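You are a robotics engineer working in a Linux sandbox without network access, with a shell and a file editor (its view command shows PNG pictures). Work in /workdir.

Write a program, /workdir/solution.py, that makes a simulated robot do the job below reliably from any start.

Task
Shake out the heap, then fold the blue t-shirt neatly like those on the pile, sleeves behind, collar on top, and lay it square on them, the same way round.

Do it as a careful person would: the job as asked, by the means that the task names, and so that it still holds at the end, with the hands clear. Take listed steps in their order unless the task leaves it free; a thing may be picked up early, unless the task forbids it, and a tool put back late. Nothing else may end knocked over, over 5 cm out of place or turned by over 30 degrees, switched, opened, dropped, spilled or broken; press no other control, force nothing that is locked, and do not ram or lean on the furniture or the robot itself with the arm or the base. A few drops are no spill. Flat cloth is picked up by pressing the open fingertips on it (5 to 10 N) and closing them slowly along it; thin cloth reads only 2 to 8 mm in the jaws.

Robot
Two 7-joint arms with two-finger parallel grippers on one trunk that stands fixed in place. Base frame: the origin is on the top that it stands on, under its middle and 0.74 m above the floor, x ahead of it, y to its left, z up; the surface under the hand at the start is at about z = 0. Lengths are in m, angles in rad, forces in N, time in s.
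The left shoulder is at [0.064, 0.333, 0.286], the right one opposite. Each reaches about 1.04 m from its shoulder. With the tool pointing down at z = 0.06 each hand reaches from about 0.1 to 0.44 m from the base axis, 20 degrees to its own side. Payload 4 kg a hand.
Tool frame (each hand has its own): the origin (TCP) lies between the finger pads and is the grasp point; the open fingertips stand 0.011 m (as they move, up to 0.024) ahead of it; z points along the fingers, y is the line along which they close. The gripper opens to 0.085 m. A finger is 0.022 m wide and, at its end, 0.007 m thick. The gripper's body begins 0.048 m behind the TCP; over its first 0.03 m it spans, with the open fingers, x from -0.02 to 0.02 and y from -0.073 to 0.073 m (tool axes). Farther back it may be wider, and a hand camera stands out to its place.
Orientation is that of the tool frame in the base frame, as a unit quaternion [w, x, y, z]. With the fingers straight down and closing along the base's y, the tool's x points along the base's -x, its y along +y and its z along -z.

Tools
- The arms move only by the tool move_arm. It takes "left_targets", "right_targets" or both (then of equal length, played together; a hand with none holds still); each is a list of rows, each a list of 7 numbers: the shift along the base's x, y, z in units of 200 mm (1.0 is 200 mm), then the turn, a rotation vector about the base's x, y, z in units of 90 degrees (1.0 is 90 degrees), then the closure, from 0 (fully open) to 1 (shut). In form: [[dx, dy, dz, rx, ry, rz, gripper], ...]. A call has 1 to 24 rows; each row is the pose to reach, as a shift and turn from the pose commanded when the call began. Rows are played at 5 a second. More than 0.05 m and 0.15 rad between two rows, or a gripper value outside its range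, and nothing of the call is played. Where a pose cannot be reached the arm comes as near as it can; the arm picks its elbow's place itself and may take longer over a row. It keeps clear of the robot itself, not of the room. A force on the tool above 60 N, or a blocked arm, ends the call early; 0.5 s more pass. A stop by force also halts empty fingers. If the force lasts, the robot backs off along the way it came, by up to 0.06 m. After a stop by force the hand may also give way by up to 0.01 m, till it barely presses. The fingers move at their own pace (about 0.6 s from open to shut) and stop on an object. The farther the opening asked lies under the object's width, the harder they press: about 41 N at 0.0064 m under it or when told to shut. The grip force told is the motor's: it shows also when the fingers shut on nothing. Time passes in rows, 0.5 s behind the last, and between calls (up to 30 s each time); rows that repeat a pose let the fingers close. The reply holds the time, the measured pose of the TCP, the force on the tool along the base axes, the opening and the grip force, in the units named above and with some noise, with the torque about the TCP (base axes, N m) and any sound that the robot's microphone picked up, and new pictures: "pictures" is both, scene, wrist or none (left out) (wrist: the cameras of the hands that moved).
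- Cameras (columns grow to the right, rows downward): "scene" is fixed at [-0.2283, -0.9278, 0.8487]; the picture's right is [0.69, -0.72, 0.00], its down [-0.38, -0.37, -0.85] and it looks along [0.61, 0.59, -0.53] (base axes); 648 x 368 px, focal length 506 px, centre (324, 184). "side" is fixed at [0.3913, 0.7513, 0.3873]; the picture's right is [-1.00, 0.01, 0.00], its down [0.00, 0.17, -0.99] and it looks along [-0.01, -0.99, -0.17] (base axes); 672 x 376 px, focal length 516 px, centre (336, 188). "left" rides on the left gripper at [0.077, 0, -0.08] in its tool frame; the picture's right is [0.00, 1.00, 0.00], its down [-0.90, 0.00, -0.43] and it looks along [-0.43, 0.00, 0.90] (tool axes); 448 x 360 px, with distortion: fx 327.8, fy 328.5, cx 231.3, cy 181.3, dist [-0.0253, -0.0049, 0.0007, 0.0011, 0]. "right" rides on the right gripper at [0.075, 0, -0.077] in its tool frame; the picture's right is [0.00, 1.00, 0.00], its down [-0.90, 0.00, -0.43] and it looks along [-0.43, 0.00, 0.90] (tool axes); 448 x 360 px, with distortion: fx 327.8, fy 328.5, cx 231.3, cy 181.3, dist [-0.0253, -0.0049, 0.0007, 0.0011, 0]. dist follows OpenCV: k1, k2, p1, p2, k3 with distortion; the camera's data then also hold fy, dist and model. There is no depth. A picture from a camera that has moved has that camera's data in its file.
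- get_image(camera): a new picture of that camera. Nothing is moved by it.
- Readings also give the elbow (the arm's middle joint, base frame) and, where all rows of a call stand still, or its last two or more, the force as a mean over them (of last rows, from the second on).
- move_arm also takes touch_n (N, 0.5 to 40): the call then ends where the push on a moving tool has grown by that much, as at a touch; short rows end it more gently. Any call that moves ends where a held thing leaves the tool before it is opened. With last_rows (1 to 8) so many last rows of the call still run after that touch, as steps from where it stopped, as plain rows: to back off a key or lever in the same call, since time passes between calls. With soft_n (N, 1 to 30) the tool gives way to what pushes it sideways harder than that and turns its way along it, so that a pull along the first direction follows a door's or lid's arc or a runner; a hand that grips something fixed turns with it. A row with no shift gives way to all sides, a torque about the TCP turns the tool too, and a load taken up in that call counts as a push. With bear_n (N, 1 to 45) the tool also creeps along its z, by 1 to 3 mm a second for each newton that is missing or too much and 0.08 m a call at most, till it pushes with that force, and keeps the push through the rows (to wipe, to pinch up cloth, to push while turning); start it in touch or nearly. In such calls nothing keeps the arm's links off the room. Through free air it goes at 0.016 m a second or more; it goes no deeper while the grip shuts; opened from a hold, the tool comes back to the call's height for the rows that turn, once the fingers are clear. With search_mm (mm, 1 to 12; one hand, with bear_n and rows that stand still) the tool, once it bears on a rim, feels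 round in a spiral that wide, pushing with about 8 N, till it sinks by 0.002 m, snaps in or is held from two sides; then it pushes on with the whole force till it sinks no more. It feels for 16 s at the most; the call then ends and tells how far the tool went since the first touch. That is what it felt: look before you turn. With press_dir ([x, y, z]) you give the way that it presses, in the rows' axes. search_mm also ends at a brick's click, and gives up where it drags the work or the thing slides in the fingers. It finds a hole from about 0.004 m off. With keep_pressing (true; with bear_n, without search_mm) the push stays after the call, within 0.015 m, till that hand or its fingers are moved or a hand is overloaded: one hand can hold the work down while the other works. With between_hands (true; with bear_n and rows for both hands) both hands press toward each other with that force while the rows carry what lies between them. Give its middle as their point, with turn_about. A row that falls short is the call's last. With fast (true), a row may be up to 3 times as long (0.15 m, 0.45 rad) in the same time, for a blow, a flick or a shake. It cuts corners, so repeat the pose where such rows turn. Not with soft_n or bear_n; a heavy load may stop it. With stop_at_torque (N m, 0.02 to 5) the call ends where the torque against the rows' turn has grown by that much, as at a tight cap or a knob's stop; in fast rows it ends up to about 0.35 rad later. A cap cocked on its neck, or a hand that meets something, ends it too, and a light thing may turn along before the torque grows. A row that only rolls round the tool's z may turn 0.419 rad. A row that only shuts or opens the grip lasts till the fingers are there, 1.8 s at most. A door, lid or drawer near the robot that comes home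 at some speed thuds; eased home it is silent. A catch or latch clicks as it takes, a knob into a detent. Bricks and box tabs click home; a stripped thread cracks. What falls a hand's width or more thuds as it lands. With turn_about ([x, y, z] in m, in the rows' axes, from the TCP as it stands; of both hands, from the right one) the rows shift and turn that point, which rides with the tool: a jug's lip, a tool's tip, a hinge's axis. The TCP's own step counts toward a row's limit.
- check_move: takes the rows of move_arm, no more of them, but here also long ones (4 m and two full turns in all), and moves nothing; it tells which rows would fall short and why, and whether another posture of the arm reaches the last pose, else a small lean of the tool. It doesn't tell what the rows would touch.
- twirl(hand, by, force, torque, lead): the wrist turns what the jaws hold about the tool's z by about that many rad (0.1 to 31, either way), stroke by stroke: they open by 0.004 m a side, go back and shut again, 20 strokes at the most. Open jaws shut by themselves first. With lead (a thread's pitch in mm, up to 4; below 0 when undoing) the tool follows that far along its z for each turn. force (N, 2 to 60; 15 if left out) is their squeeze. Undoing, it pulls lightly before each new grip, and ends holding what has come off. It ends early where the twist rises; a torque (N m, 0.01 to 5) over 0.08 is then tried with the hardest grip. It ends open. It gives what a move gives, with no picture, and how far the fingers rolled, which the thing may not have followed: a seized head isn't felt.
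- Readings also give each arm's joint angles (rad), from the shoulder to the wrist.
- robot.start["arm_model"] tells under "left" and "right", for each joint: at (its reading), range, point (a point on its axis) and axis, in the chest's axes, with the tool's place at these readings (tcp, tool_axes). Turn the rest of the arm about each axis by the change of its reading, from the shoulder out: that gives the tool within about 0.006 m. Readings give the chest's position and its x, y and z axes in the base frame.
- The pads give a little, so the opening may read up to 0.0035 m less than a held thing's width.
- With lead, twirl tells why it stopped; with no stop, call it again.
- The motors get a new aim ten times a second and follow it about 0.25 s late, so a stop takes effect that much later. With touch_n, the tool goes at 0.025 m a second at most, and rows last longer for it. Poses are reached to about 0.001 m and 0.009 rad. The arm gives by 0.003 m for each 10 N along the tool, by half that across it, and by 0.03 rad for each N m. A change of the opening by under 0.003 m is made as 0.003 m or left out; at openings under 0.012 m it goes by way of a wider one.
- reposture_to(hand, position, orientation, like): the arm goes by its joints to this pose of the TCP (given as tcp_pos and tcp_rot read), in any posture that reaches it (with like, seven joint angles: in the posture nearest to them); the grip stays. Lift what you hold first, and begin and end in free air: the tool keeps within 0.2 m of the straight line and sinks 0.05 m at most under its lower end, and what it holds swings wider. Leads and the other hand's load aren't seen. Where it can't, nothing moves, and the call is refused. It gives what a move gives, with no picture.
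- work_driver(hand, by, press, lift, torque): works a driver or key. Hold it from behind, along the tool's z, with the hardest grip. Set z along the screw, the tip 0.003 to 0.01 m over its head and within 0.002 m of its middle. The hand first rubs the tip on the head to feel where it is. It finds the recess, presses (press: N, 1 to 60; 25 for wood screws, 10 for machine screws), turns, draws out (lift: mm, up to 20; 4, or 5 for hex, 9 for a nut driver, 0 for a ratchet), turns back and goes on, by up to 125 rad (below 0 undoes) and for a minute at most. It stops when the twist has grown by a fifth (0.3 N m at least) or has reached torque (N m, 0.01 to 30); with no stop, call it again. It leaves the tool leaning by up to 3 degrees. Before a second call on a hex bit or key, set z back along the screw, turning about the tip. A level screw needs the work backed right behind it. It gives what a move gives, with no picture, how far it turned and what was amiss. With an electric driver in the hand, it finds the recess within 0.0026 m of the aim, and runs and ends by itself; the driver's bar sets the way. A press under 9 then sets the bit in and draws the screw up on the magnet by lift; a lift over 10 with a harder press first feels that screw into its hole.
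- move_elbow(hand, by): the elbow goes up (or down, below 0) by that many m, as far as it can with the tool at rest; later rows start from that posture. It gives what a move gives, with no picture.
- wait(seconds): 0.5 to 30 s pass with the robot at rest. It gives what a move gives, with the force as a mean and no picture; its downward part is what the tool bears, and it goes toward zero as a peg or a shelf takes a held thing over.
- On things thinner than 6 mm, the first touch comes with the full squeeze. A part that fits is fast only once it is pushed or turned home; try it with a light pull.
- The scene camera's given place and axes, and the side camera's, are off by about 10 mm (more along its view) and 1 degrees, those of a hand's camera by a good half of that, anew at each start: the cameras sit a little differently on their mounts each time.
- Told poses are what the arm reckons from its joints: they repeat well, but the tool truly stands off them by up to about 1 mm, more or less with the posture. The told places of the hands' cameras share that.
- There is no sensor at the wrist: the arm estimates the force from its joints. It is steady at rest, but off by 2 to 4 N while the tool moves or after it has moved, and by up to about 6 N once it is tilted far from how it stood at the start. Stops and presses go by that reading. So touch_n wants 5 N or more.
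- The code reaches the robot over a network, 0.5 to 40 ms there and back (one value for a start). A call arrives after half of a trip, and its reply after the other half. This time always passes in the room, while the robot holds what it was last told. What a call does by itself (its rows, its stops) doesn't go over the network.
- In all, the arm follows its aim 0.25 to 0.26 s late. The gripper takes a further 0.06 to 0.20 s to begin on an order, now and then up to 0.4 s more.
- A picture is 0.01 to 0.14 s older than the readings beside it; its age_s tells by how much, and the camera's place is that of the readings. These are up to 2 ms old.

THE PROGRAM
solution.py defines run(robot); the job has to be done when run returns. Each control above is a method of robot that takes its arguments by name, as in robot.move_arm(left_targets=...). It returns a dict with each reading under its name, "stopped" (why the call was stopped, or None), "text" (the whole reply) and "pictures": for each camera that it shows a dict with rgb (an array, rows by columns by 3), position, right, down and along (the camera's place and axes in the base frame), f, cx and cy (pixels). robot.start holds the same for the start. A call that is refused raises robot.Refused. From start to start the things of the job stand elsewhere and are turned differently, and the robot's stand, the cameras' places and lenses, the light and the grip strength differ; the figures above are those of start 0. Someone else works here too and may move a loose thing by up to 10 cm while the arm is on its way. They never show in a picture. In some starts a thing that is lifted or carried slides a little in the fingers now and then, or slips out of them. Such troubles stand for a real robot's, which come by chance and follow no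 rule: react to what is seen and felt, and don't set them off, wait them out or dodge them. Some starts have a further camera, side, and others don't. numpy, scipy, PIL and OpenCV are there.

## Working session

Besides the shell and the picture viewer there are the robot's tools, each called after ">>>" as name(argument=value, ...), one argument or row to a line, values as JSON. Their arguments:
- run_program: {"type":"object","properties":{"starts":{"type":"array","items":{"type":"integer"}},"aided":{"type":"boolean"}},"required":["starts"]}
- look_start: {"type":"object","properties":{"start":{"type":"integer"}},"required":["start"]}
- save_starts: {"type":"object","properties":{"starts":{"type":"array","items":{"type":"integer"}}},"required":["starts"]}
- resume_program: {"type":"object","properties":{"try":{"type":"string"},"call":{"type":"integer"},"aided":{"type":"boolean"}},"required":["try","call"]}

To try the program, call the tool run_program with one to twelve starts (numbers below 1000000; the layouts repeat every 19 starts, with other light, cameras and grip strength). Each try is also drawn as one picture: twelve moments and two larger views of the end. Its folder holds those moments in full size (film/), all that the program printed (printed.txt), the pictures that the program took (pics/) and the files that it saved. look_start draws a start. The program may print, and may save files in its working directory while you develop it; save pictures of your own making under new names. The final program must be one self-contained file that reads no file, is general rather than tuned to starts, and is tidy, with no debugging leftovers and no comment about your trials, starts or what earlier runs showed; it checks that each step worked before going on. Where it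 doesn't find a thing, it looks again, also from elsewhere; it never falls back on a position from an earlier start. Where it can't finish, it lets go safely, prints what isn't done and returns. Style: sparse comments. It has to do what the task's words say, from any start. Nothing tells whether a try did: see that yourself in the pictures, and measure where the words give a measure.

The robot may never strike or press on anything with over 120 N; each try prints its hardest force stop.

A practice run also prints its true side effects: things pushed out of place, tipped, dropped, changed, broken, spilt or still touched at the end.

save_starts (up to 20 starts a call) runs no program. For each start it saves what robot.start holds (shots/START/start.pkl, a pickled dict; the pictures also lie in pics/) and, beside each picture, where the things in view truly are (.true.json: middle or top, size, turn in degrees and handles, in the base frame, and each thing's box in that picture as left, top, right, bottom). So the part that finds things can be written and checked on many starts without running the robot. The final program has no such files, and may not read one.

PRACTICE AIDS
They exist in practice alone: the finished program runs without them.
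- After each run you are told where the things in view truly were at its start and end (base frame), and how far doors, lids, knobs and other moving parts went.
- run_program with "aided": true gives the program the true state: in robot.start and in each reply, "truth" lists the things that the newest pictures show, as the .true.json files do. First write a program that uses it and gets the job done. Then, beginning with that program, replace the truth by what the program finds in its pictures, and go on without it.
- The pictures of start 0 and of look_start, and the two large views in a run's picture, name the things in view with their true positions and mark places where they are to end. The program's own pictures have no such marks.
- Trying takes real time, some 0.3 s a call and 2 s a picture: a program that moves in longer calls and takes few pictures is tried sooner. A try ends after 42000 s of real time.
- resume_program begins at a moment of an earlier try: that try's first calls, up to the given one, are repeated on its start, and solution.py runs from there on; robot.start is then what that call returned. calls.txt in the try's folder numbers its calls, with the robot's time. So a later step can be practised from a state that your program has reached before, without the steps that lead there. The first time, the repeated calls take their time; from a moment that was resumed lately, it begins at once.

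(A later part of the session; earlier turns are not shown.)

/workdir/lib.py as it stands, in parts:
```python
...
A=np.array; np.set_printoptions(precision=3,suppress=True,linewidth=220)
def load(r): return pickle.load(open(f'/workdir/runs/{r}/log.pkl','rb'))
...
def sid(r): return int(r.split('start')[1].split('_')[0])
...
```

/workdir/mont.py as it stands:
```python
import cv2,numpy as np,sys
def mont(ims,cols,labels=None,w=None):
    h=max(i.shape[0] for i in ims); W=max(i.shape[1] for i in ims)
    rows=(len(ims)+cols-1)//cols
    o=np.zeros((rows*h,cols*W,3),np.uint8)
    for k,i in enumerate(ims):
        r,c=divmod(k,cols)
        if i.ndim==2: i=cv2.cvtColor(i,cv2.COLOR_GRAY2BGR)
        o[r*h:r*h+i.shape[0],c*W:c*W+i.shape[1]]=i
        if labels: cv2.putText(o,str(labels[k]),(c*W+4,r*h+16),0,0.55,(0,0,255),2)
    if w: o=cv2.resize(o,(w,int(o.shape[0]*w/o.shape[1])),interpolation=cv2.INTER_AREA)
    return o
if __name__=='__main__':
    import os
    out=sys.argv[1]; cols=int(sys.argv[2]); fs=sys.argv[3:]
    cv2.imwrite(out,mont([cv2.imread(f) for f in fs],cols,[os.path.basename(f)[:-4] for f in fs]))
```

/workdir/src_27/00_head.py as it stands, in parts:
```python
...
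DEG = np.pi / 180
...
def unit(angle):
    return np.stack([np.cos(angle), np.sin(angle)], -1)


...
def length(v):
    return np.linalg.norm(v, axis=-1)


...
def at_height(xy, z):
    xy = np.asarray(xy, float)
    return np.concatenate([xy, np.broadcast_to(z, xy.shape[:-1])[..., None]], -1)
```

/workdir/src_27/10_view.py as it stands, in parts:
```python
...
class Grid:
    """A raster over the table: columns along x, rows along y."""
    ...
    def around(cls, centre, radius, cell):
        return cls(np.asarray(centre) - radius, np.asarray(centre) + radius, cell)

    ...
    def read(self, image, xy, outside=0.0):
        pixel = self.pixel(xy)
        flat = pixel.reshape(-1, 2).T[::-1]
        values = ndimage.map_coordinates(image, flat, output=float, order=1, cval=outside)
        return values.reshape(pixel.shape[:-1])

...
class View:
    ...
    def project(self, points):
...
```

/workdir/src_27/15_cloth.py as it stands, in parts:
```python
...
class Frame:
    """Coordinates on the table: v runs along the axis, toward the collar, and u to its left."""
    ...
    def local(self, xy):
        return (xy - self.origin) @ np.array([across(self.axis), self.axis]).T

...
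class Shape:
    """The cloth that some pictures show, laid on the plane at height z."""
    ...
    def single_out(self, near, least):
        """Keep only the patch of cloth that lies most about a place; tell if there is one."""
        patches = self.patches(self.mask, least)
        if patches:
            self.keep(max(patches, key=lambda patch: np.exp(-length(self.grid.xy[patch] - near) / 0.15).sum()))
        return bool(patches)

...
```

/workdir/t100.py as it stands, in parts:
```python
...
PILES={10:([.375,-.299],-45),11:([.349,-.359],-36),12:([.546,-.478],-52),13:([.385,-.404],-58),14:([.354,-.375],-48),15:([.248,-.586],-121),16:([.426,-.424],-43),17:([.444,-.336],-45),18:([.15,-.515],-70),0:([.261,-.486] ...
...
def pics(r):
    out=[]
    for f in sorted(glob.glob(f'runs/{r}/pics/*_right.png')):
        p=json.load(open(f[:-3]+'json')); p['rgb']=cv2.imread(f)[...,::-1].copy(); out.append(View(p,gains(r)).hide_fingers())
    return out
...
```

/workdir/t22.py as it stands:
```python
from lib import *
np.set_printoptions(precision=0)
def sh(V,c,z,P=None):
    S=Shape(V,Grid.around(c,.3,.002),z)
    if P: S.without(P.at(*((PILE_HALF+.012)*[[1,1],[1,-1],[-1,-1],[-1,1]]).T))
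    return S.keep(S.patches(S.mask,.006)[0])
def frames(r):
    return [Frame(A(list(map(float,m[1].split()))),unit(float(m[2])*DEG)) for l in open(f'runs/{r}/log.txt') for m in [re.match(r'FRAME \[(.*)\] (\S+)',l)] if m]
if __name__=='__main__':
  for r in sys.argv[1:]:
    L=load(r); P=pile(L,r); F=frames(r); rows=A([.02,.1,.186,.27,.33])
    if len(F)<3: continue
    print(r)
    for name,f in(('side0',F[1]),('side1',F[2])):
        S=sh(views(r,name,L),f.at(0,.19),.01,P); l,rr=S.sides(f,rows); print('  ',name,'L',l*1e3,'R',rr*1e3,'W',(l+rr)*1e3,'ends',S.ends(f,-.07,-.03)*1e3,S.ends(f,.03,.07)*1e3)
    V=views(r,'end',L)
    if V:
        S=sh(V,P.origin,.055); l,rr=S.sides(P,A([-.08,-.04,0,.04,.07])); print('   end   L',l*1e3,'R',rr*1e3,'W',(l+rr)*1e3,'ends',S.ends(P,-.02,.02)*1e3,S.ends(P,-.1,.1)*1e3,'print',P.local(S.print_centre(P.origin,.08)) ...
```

```bash
cd /workdir && cmp solution.py final_28.py && cat runs/028*/printed.txt | sort | uniq -c; python3 - <<'EOF'
import pickle
pickle.dump({1:([.365,-.295],-33),2:([.361,-.32],-39),3:([.253,-.228],-85),4:([.347,-.482],-55),5:([.384,-.316],-21),8:([.322,-.396],-67),9:([.401,-.299],-43)},open('/workdir/piles.pkl','wb'))
EOF
python3 t100.py $(ls runs | grep ^028); grep -il "blocked\|slip" runs/028*/calls.txt runs/027*/calls.txt; head -5 runs/028_start723/calls.txt
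```

```text
     12 The shirt lies folded on the pile.
1241 L 6 pile [170. 190.] size [162. 179.] edges [14. 17.] [6. 6.] W [139. 154. 157. 162. 157.] fill 0.90 turn -1.9 print [ 3. -8.]
1260 L 6 pile [177. 188.] size [173. 192.] edges [-12.   1.] [-17.   5.] W [151. 150. 153. 165. 168.] fill 0.86 turn -0.8 print [ -3. -10.]
723 L 1 pile [173. 190.] size [164. 208.] edges [  3. -17.] [-6.  1.] W [151. 157. 159. 160. 153.] fill 0.90 turn -5.6 print [-6. -1.]
724 L 2 pile [170. 187.] size [158. 192.] edges [0. 3.] [-12.   8.] W [137. 145. 146. 160. 151.] fill 0.90 turn -1.6 print [ -0. -10.]
725 L 3 pile [168. 186.] size [152. 192.] edges [  8. -14.] [-7. -8.] W [139. 143. 147. 151. 151.] fill 0.90 turn 2.4 print [ -5. -12.]
726 L 4 pile [173. 193.] size [169. 201.] edges [ 4. -4.] [0. 4.] W [142. 148. 159. 168. 169.] fill 0.90 turn 1.3 print [ 5. -7.]
727 L 5 pile [171. 188.] size [170. 196.] edges [-4. -1.] [-5.  7.] W [152. 156. 165. 171. 166.] fill 0.91 turn 1.8 print [-7. -6.]
730 L 8 pile [168. 185.] size [165. 183.] edges [-5. -8.] [ -7. -11.] W [141. 147. 158. 162. 158.] fill 0.88 turn 0.7 print [ -9. -15.]
731 L 9 pile [174. 191.] size [170. 188.] edges [9. 9.] [6. 5.] W [152. 156. 164. 170. 166.] fill 0.91 turn -3.2 print [  2. -15.]
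740 L18 pile [170. 187.] size [174. 195.] edges [ -4. -10.] [ 0. -2.] W [146. 153. 165. 175. 159.] fill 0.85 turn 2.7 print [ -6. -19.]
759 L18 pile [167. 184.] size [141. 186.] edges [5. 2.] [-21.   4.] W [134. 135. 137. 141. 137.] fill 0.92 turn 1.6 print [ -2. -13.]
778 L18 pile [179. 197.] size [186. 211.] edges [-10. -15.] [-3. -1.] W [163. 168. 177. 186. 177.] fill 0.88 turn 2.3 print [ -3. -20.]
1 3.3 s move_arm
2 3.4 s get_image
3 7.4 s reposture_to
4 11.4 s move_arm
5 11.4 s get_image
```

View /workdir/v/a.png

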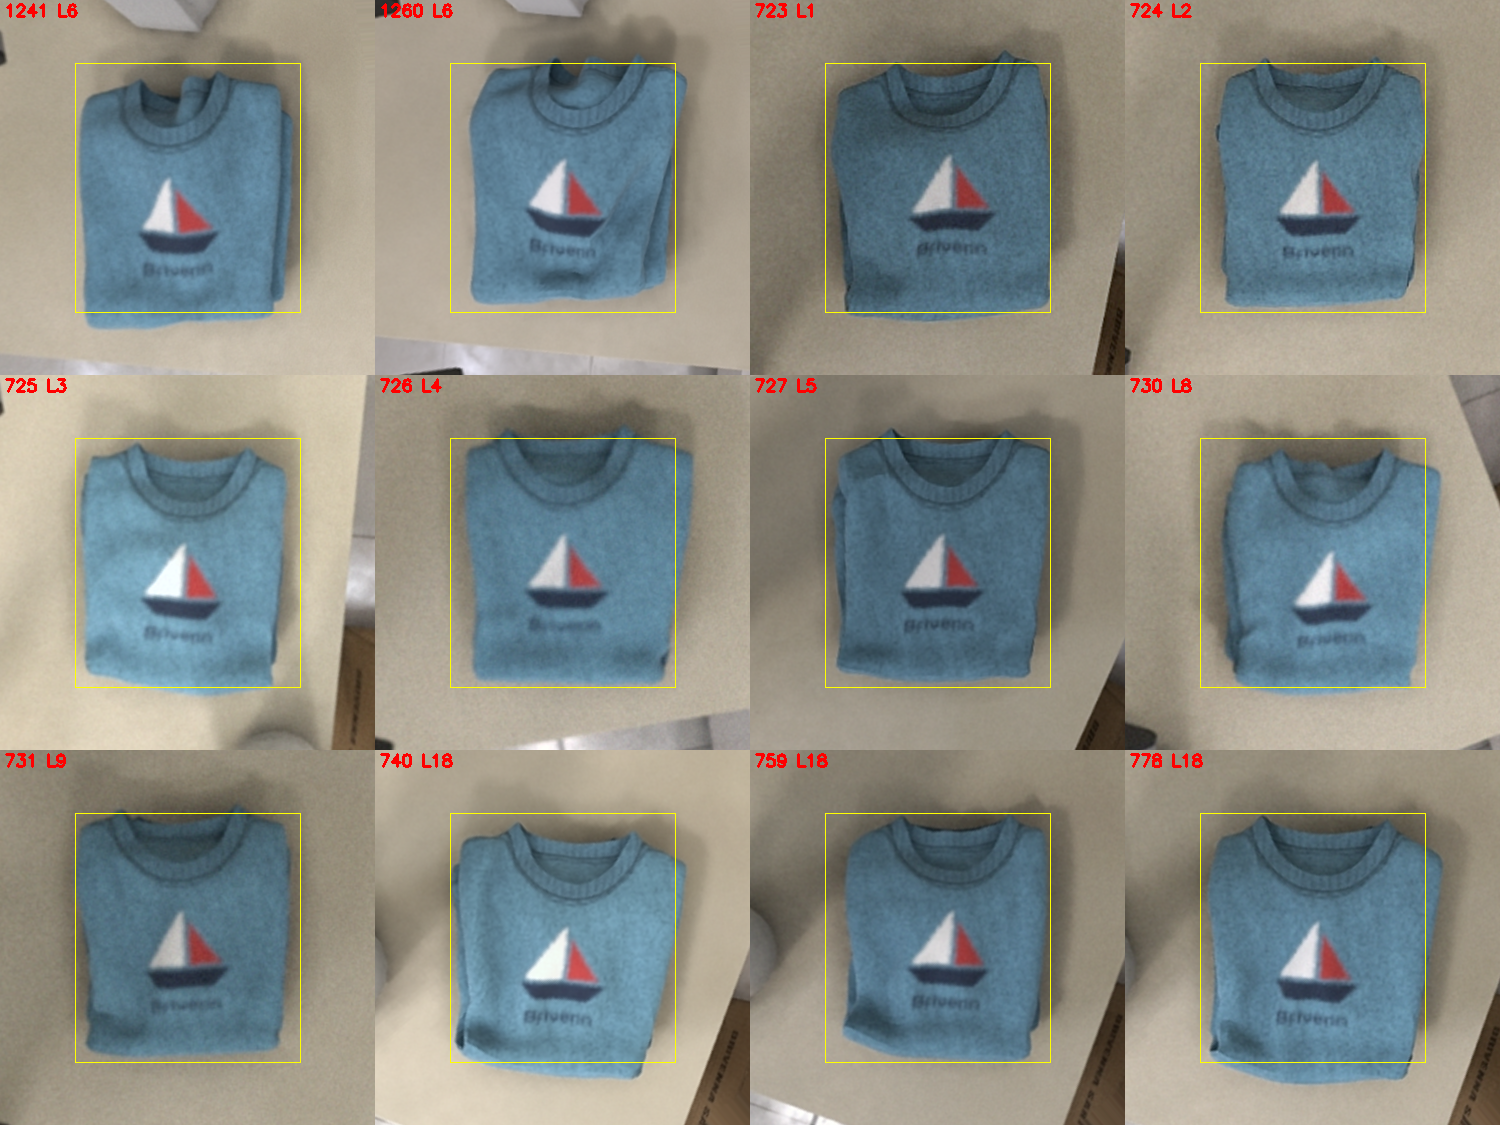

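```bash
cd /workdir && cat > t102.py <<'EOF'
"""Size from single views, so that a camera's mount error does not shrink the outline."""
exec(open('t100.py').read().split('ims=[];lab=[]')[0])
def box(v,P,z):
    S=Shape([v],Grid.around(P.origin,.3,.002),z); S.single_out(P.origin,.01); q=P.local(S.points)
    return np.percentile(q,[.05,99.95],axis=0)*1e3
for r in sys.argv[1:]:
    k=sid(r)%19; c,yaw=PILES[k]; P=Frame(A(c),unit((yaw+90)*DEG)); V=pics(r)
    B=[v for v in V[:-2] if length(v.project(at_height(P.origin,.03))-v.centre)<70][-1]
    b=box(B,P,.033); e=A([box(v,P,.058) for v in V[-2:]]); size=e[:,1]-e[:,0]
    print(r[9:],'L%2d'%k,'pile',b[1]-b[0],'end',*size,'diff',size.mean(0)-(b[1]-b[0]),'edges to truth',(e.mean(0)-[[-90,-99.5],[90,99.5]]).ravel())
EOF
python3 t102.py $(ls runs | grep "^02[78]")
```

```text
1222 L 6 pile [173. 191.] end [164. 201.] [169. 201.] diff [-6. 10.] edges to truth [ 8. -4. -5. -3.]
713 L10 pile [174. 191.] end [180. 202.] [180. 205.] diff [ 5. 13.] edges to truth [-3. -6. -4. -1.]
714 L11 pile [175. 193.] end [175. 204.] [176. 205.] diff [ 0. 12.] edges to truth [ 2. -9. -2. -4.]
715 L12 pile [172. 190.] end [174. 200.] [175. 201.] diff [ 2. 10.] edges to truth [9. 3. 3. 5.]
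716 L13 pile [173. 191.] end [177. 202.] [173. 202.] diff [ 2. 11.] edges to truth [10. -8.  5. -5.]
717 L14 pile [169. 186.] end [166. 198.] [165. 199.] diff [-3. 12.] edges to truth [ 9. -0. -5. -1.]
718 L15 pile [170. 187.] end [176. 199.] [172. 200.] diff [ 4. 12.] edges to truth [13. -4.  7. -4.]
719 L16 pile [169. 185.] end [166. 195.] [166. 196.] diff [-3. 10.] edges to truth [ 6. -0. -8. -4.]
720 L17 pile [170. 186.] end [177. 193.] [178. 192.] diff [8. 7.] edges to truth [-1.  1. -3. -5.]
721 L18 pile [175. 193.] end [193. 205.] [193. 207.] diff [18. 13.] edges to truth [  6. -11.  19.  -4.]
722 L 0 pile [174. 191.] end [181. 195.] [182. 197.] diff [7. 5.] edges to truth [  4.  -7.   6. -10.]
729 L 7 pile [169. 187.] end [170. 199.] [170. 200.] diff [ 1. 12.] edges to truth [ 9.  1. -0.  1.]
1241 L 6 pile [169. 188.] end [169. 202.] [161. 200.] diff [-4. 13.] edges to truth [10. -2. -5.  1.]
1260 L 6 pile [176. 185.] end [171. 196.] [173. 195.] diff [-3. 10.] edges to truth [ -6.   4. -14.   0.]
723 L 1 pile [172. 190.] end [176. 212.] [176. 212.] diff [ 4. 22.] edges to truth [ 6. -8.  1.  5.]
724 L 2 pile [169. 186.] end [165. 195.] [166. 197.] diff [-3. 10.] edges to truth [ 5.  1. -9. -2.]
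725 L 3 pile [167. 185.] end [162. 197.] [162. 197.] diff [-5. 12.] edges to truth [  7.  -4. -10.  -6.]
726 L 4 pile [172. 191.] end [181. 203.] [181. 204.] diff [ 9. 13.] edges to truth [-7.  1. -6.  5.]
727 L 5 pile [170. 187.] end [172. 199.] [172. 196.] diff [ 3. 11.] edges to truth [ 0.  2. -8.  1.]
730 L 8 pile [166. 184.] end [173. 193.] [172. 192.] diff [6. 9.] edges to truth [ -7.  -0. -15.  -6.]
731 L 9 pile [172. 190.] end [170. 198.] [169. 200.] diff [-3.  9.] edges to truth [10. -3. -0. -3.]
740 L18 pile [168. 185.] end [185. 200.] [184. 201.] diff [16. 16.] edges to truth [-12. -11.  -8.  -9.]
759 L18 pile [166. 183.] end [161. 194.] [161. 195.] diff [-5. 12.] edges to truth [13. -5. -6. -9.]
778 L18 pile [178. 196.] end [185. 209.] [187. 212.] diff [ 9. 15.] edges to truth [-14. -19.  -7.  -7.]
```

```bash
cd /workdir && cat > t103.py <<'EOF'
from lib import *
L=load('023_start645')
for t in L[-1]['truth'] or L[-2]['truth'] or L[-3]['truth']: 
    if 'shirt' in t['name']: print(t)
T=[t for l in L for t in l['truth'] or [] if t['name']=='folded blue t-shirt']; print(T[0])
EOF
python3 t103.py; cat runs/028_start759/printed.txt
```

```text
{'name': 'blue t-shirt', 'centre': [0.134, -0.517, 0.056], 'corners': [[0.081, -0.613, 0.064], [0.253, -0.57, 0.047], [0.193, -0.411, 0.051], [0.041, -0.466, 0.053]], 'top_z': 0.082, 'own_corners': [[0.198, -0.452, 0.045], [0.206, -0.52, 0.046], [0.168, -0.507, 0.052], [0.161, -0.494, 0.062]], 'lies_open': 0.27, 'neck': [0.232, -0.489, 0.042]}
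{'name': 'folded blue t-shirt', 'centre': [0.15, -0.515, 0.03], 'size': [0.18, 0.199, 0.02], 'yaw': -70.0, 'tilt': 0, 'foot_top_z': [0.02, 0.041]}
{'name': 'folded blue t-shirt', 'centre': [0.142, -0.509, 0.01], 'size': [0.18, 0.199, 0.02], 'yaw': -73.0, 'tilt': 0, 'foot_top_z': [-0.002, 0.022]}
{'name': 'folded blue t-shirt', 'centre': [0.15, -0.515, 0.03], 'size': [0.18, 0.199, 0.02], 'yaw': -70.0, 'tilt': 0, 'foot_top_z': [0.02, 0.041]}
The shirt lies folded on the pile.
```

View /workdir/runs/028_start1260/film.png

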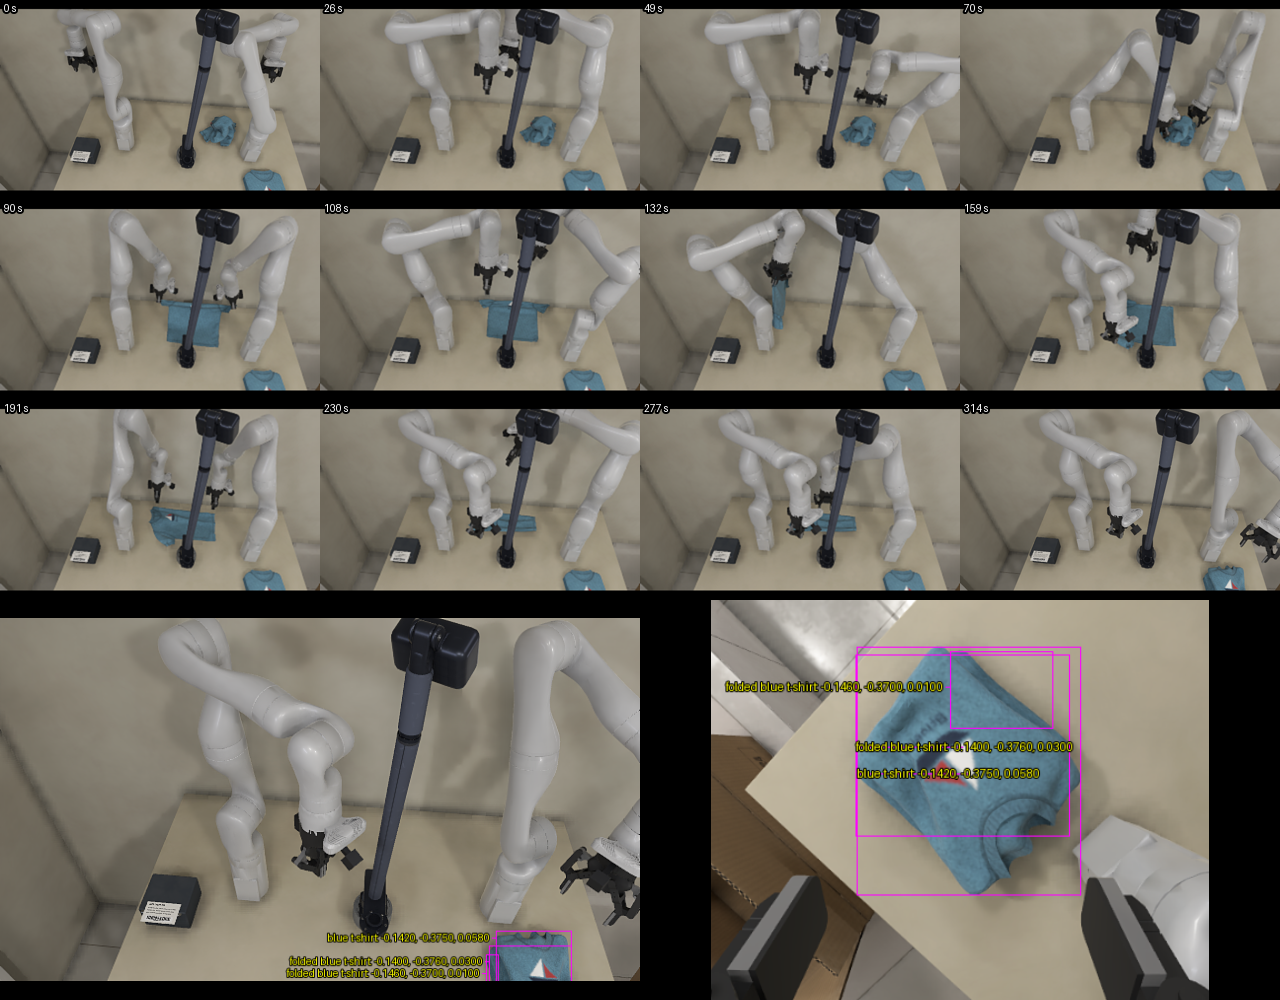

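```bash
cd /workdir && cmp solution.py runs/028_start1260/solution.py && echo same; grep -nE "open\(|pickle|truth|import os|time\.sleep" solution.py; cat runs/024_start747/printed.txt; echo; cat runs/024_start728/printed.txt
```

```text
same
Folding it anew: the shirt lies on the pile, but it is not square.
Starting anew: the cloth slipped from a hand.
Looking again: stopped in row 4 (left hand): the arm was blocked (upper arm on something outside); the commanded pose is now the measured one.
Looking again: stopped in row 4 (left hand): the arm was blocked (upper arm on something outside); the commanded pose is now the measured one.
Looking again: stopped in row 4 (left hand): the arm was blocked (upper arm on something outside); the commanded pose is now the measured one.
Starting anew: a pose is out of reach.
Stopped: the shirt does not come to lie open.
Not done: the shirt is not neatly folded and stacked.

Folding it anew: the shirt lies on the pile, but it is not square.
The shirt lies folded on the pile.
```

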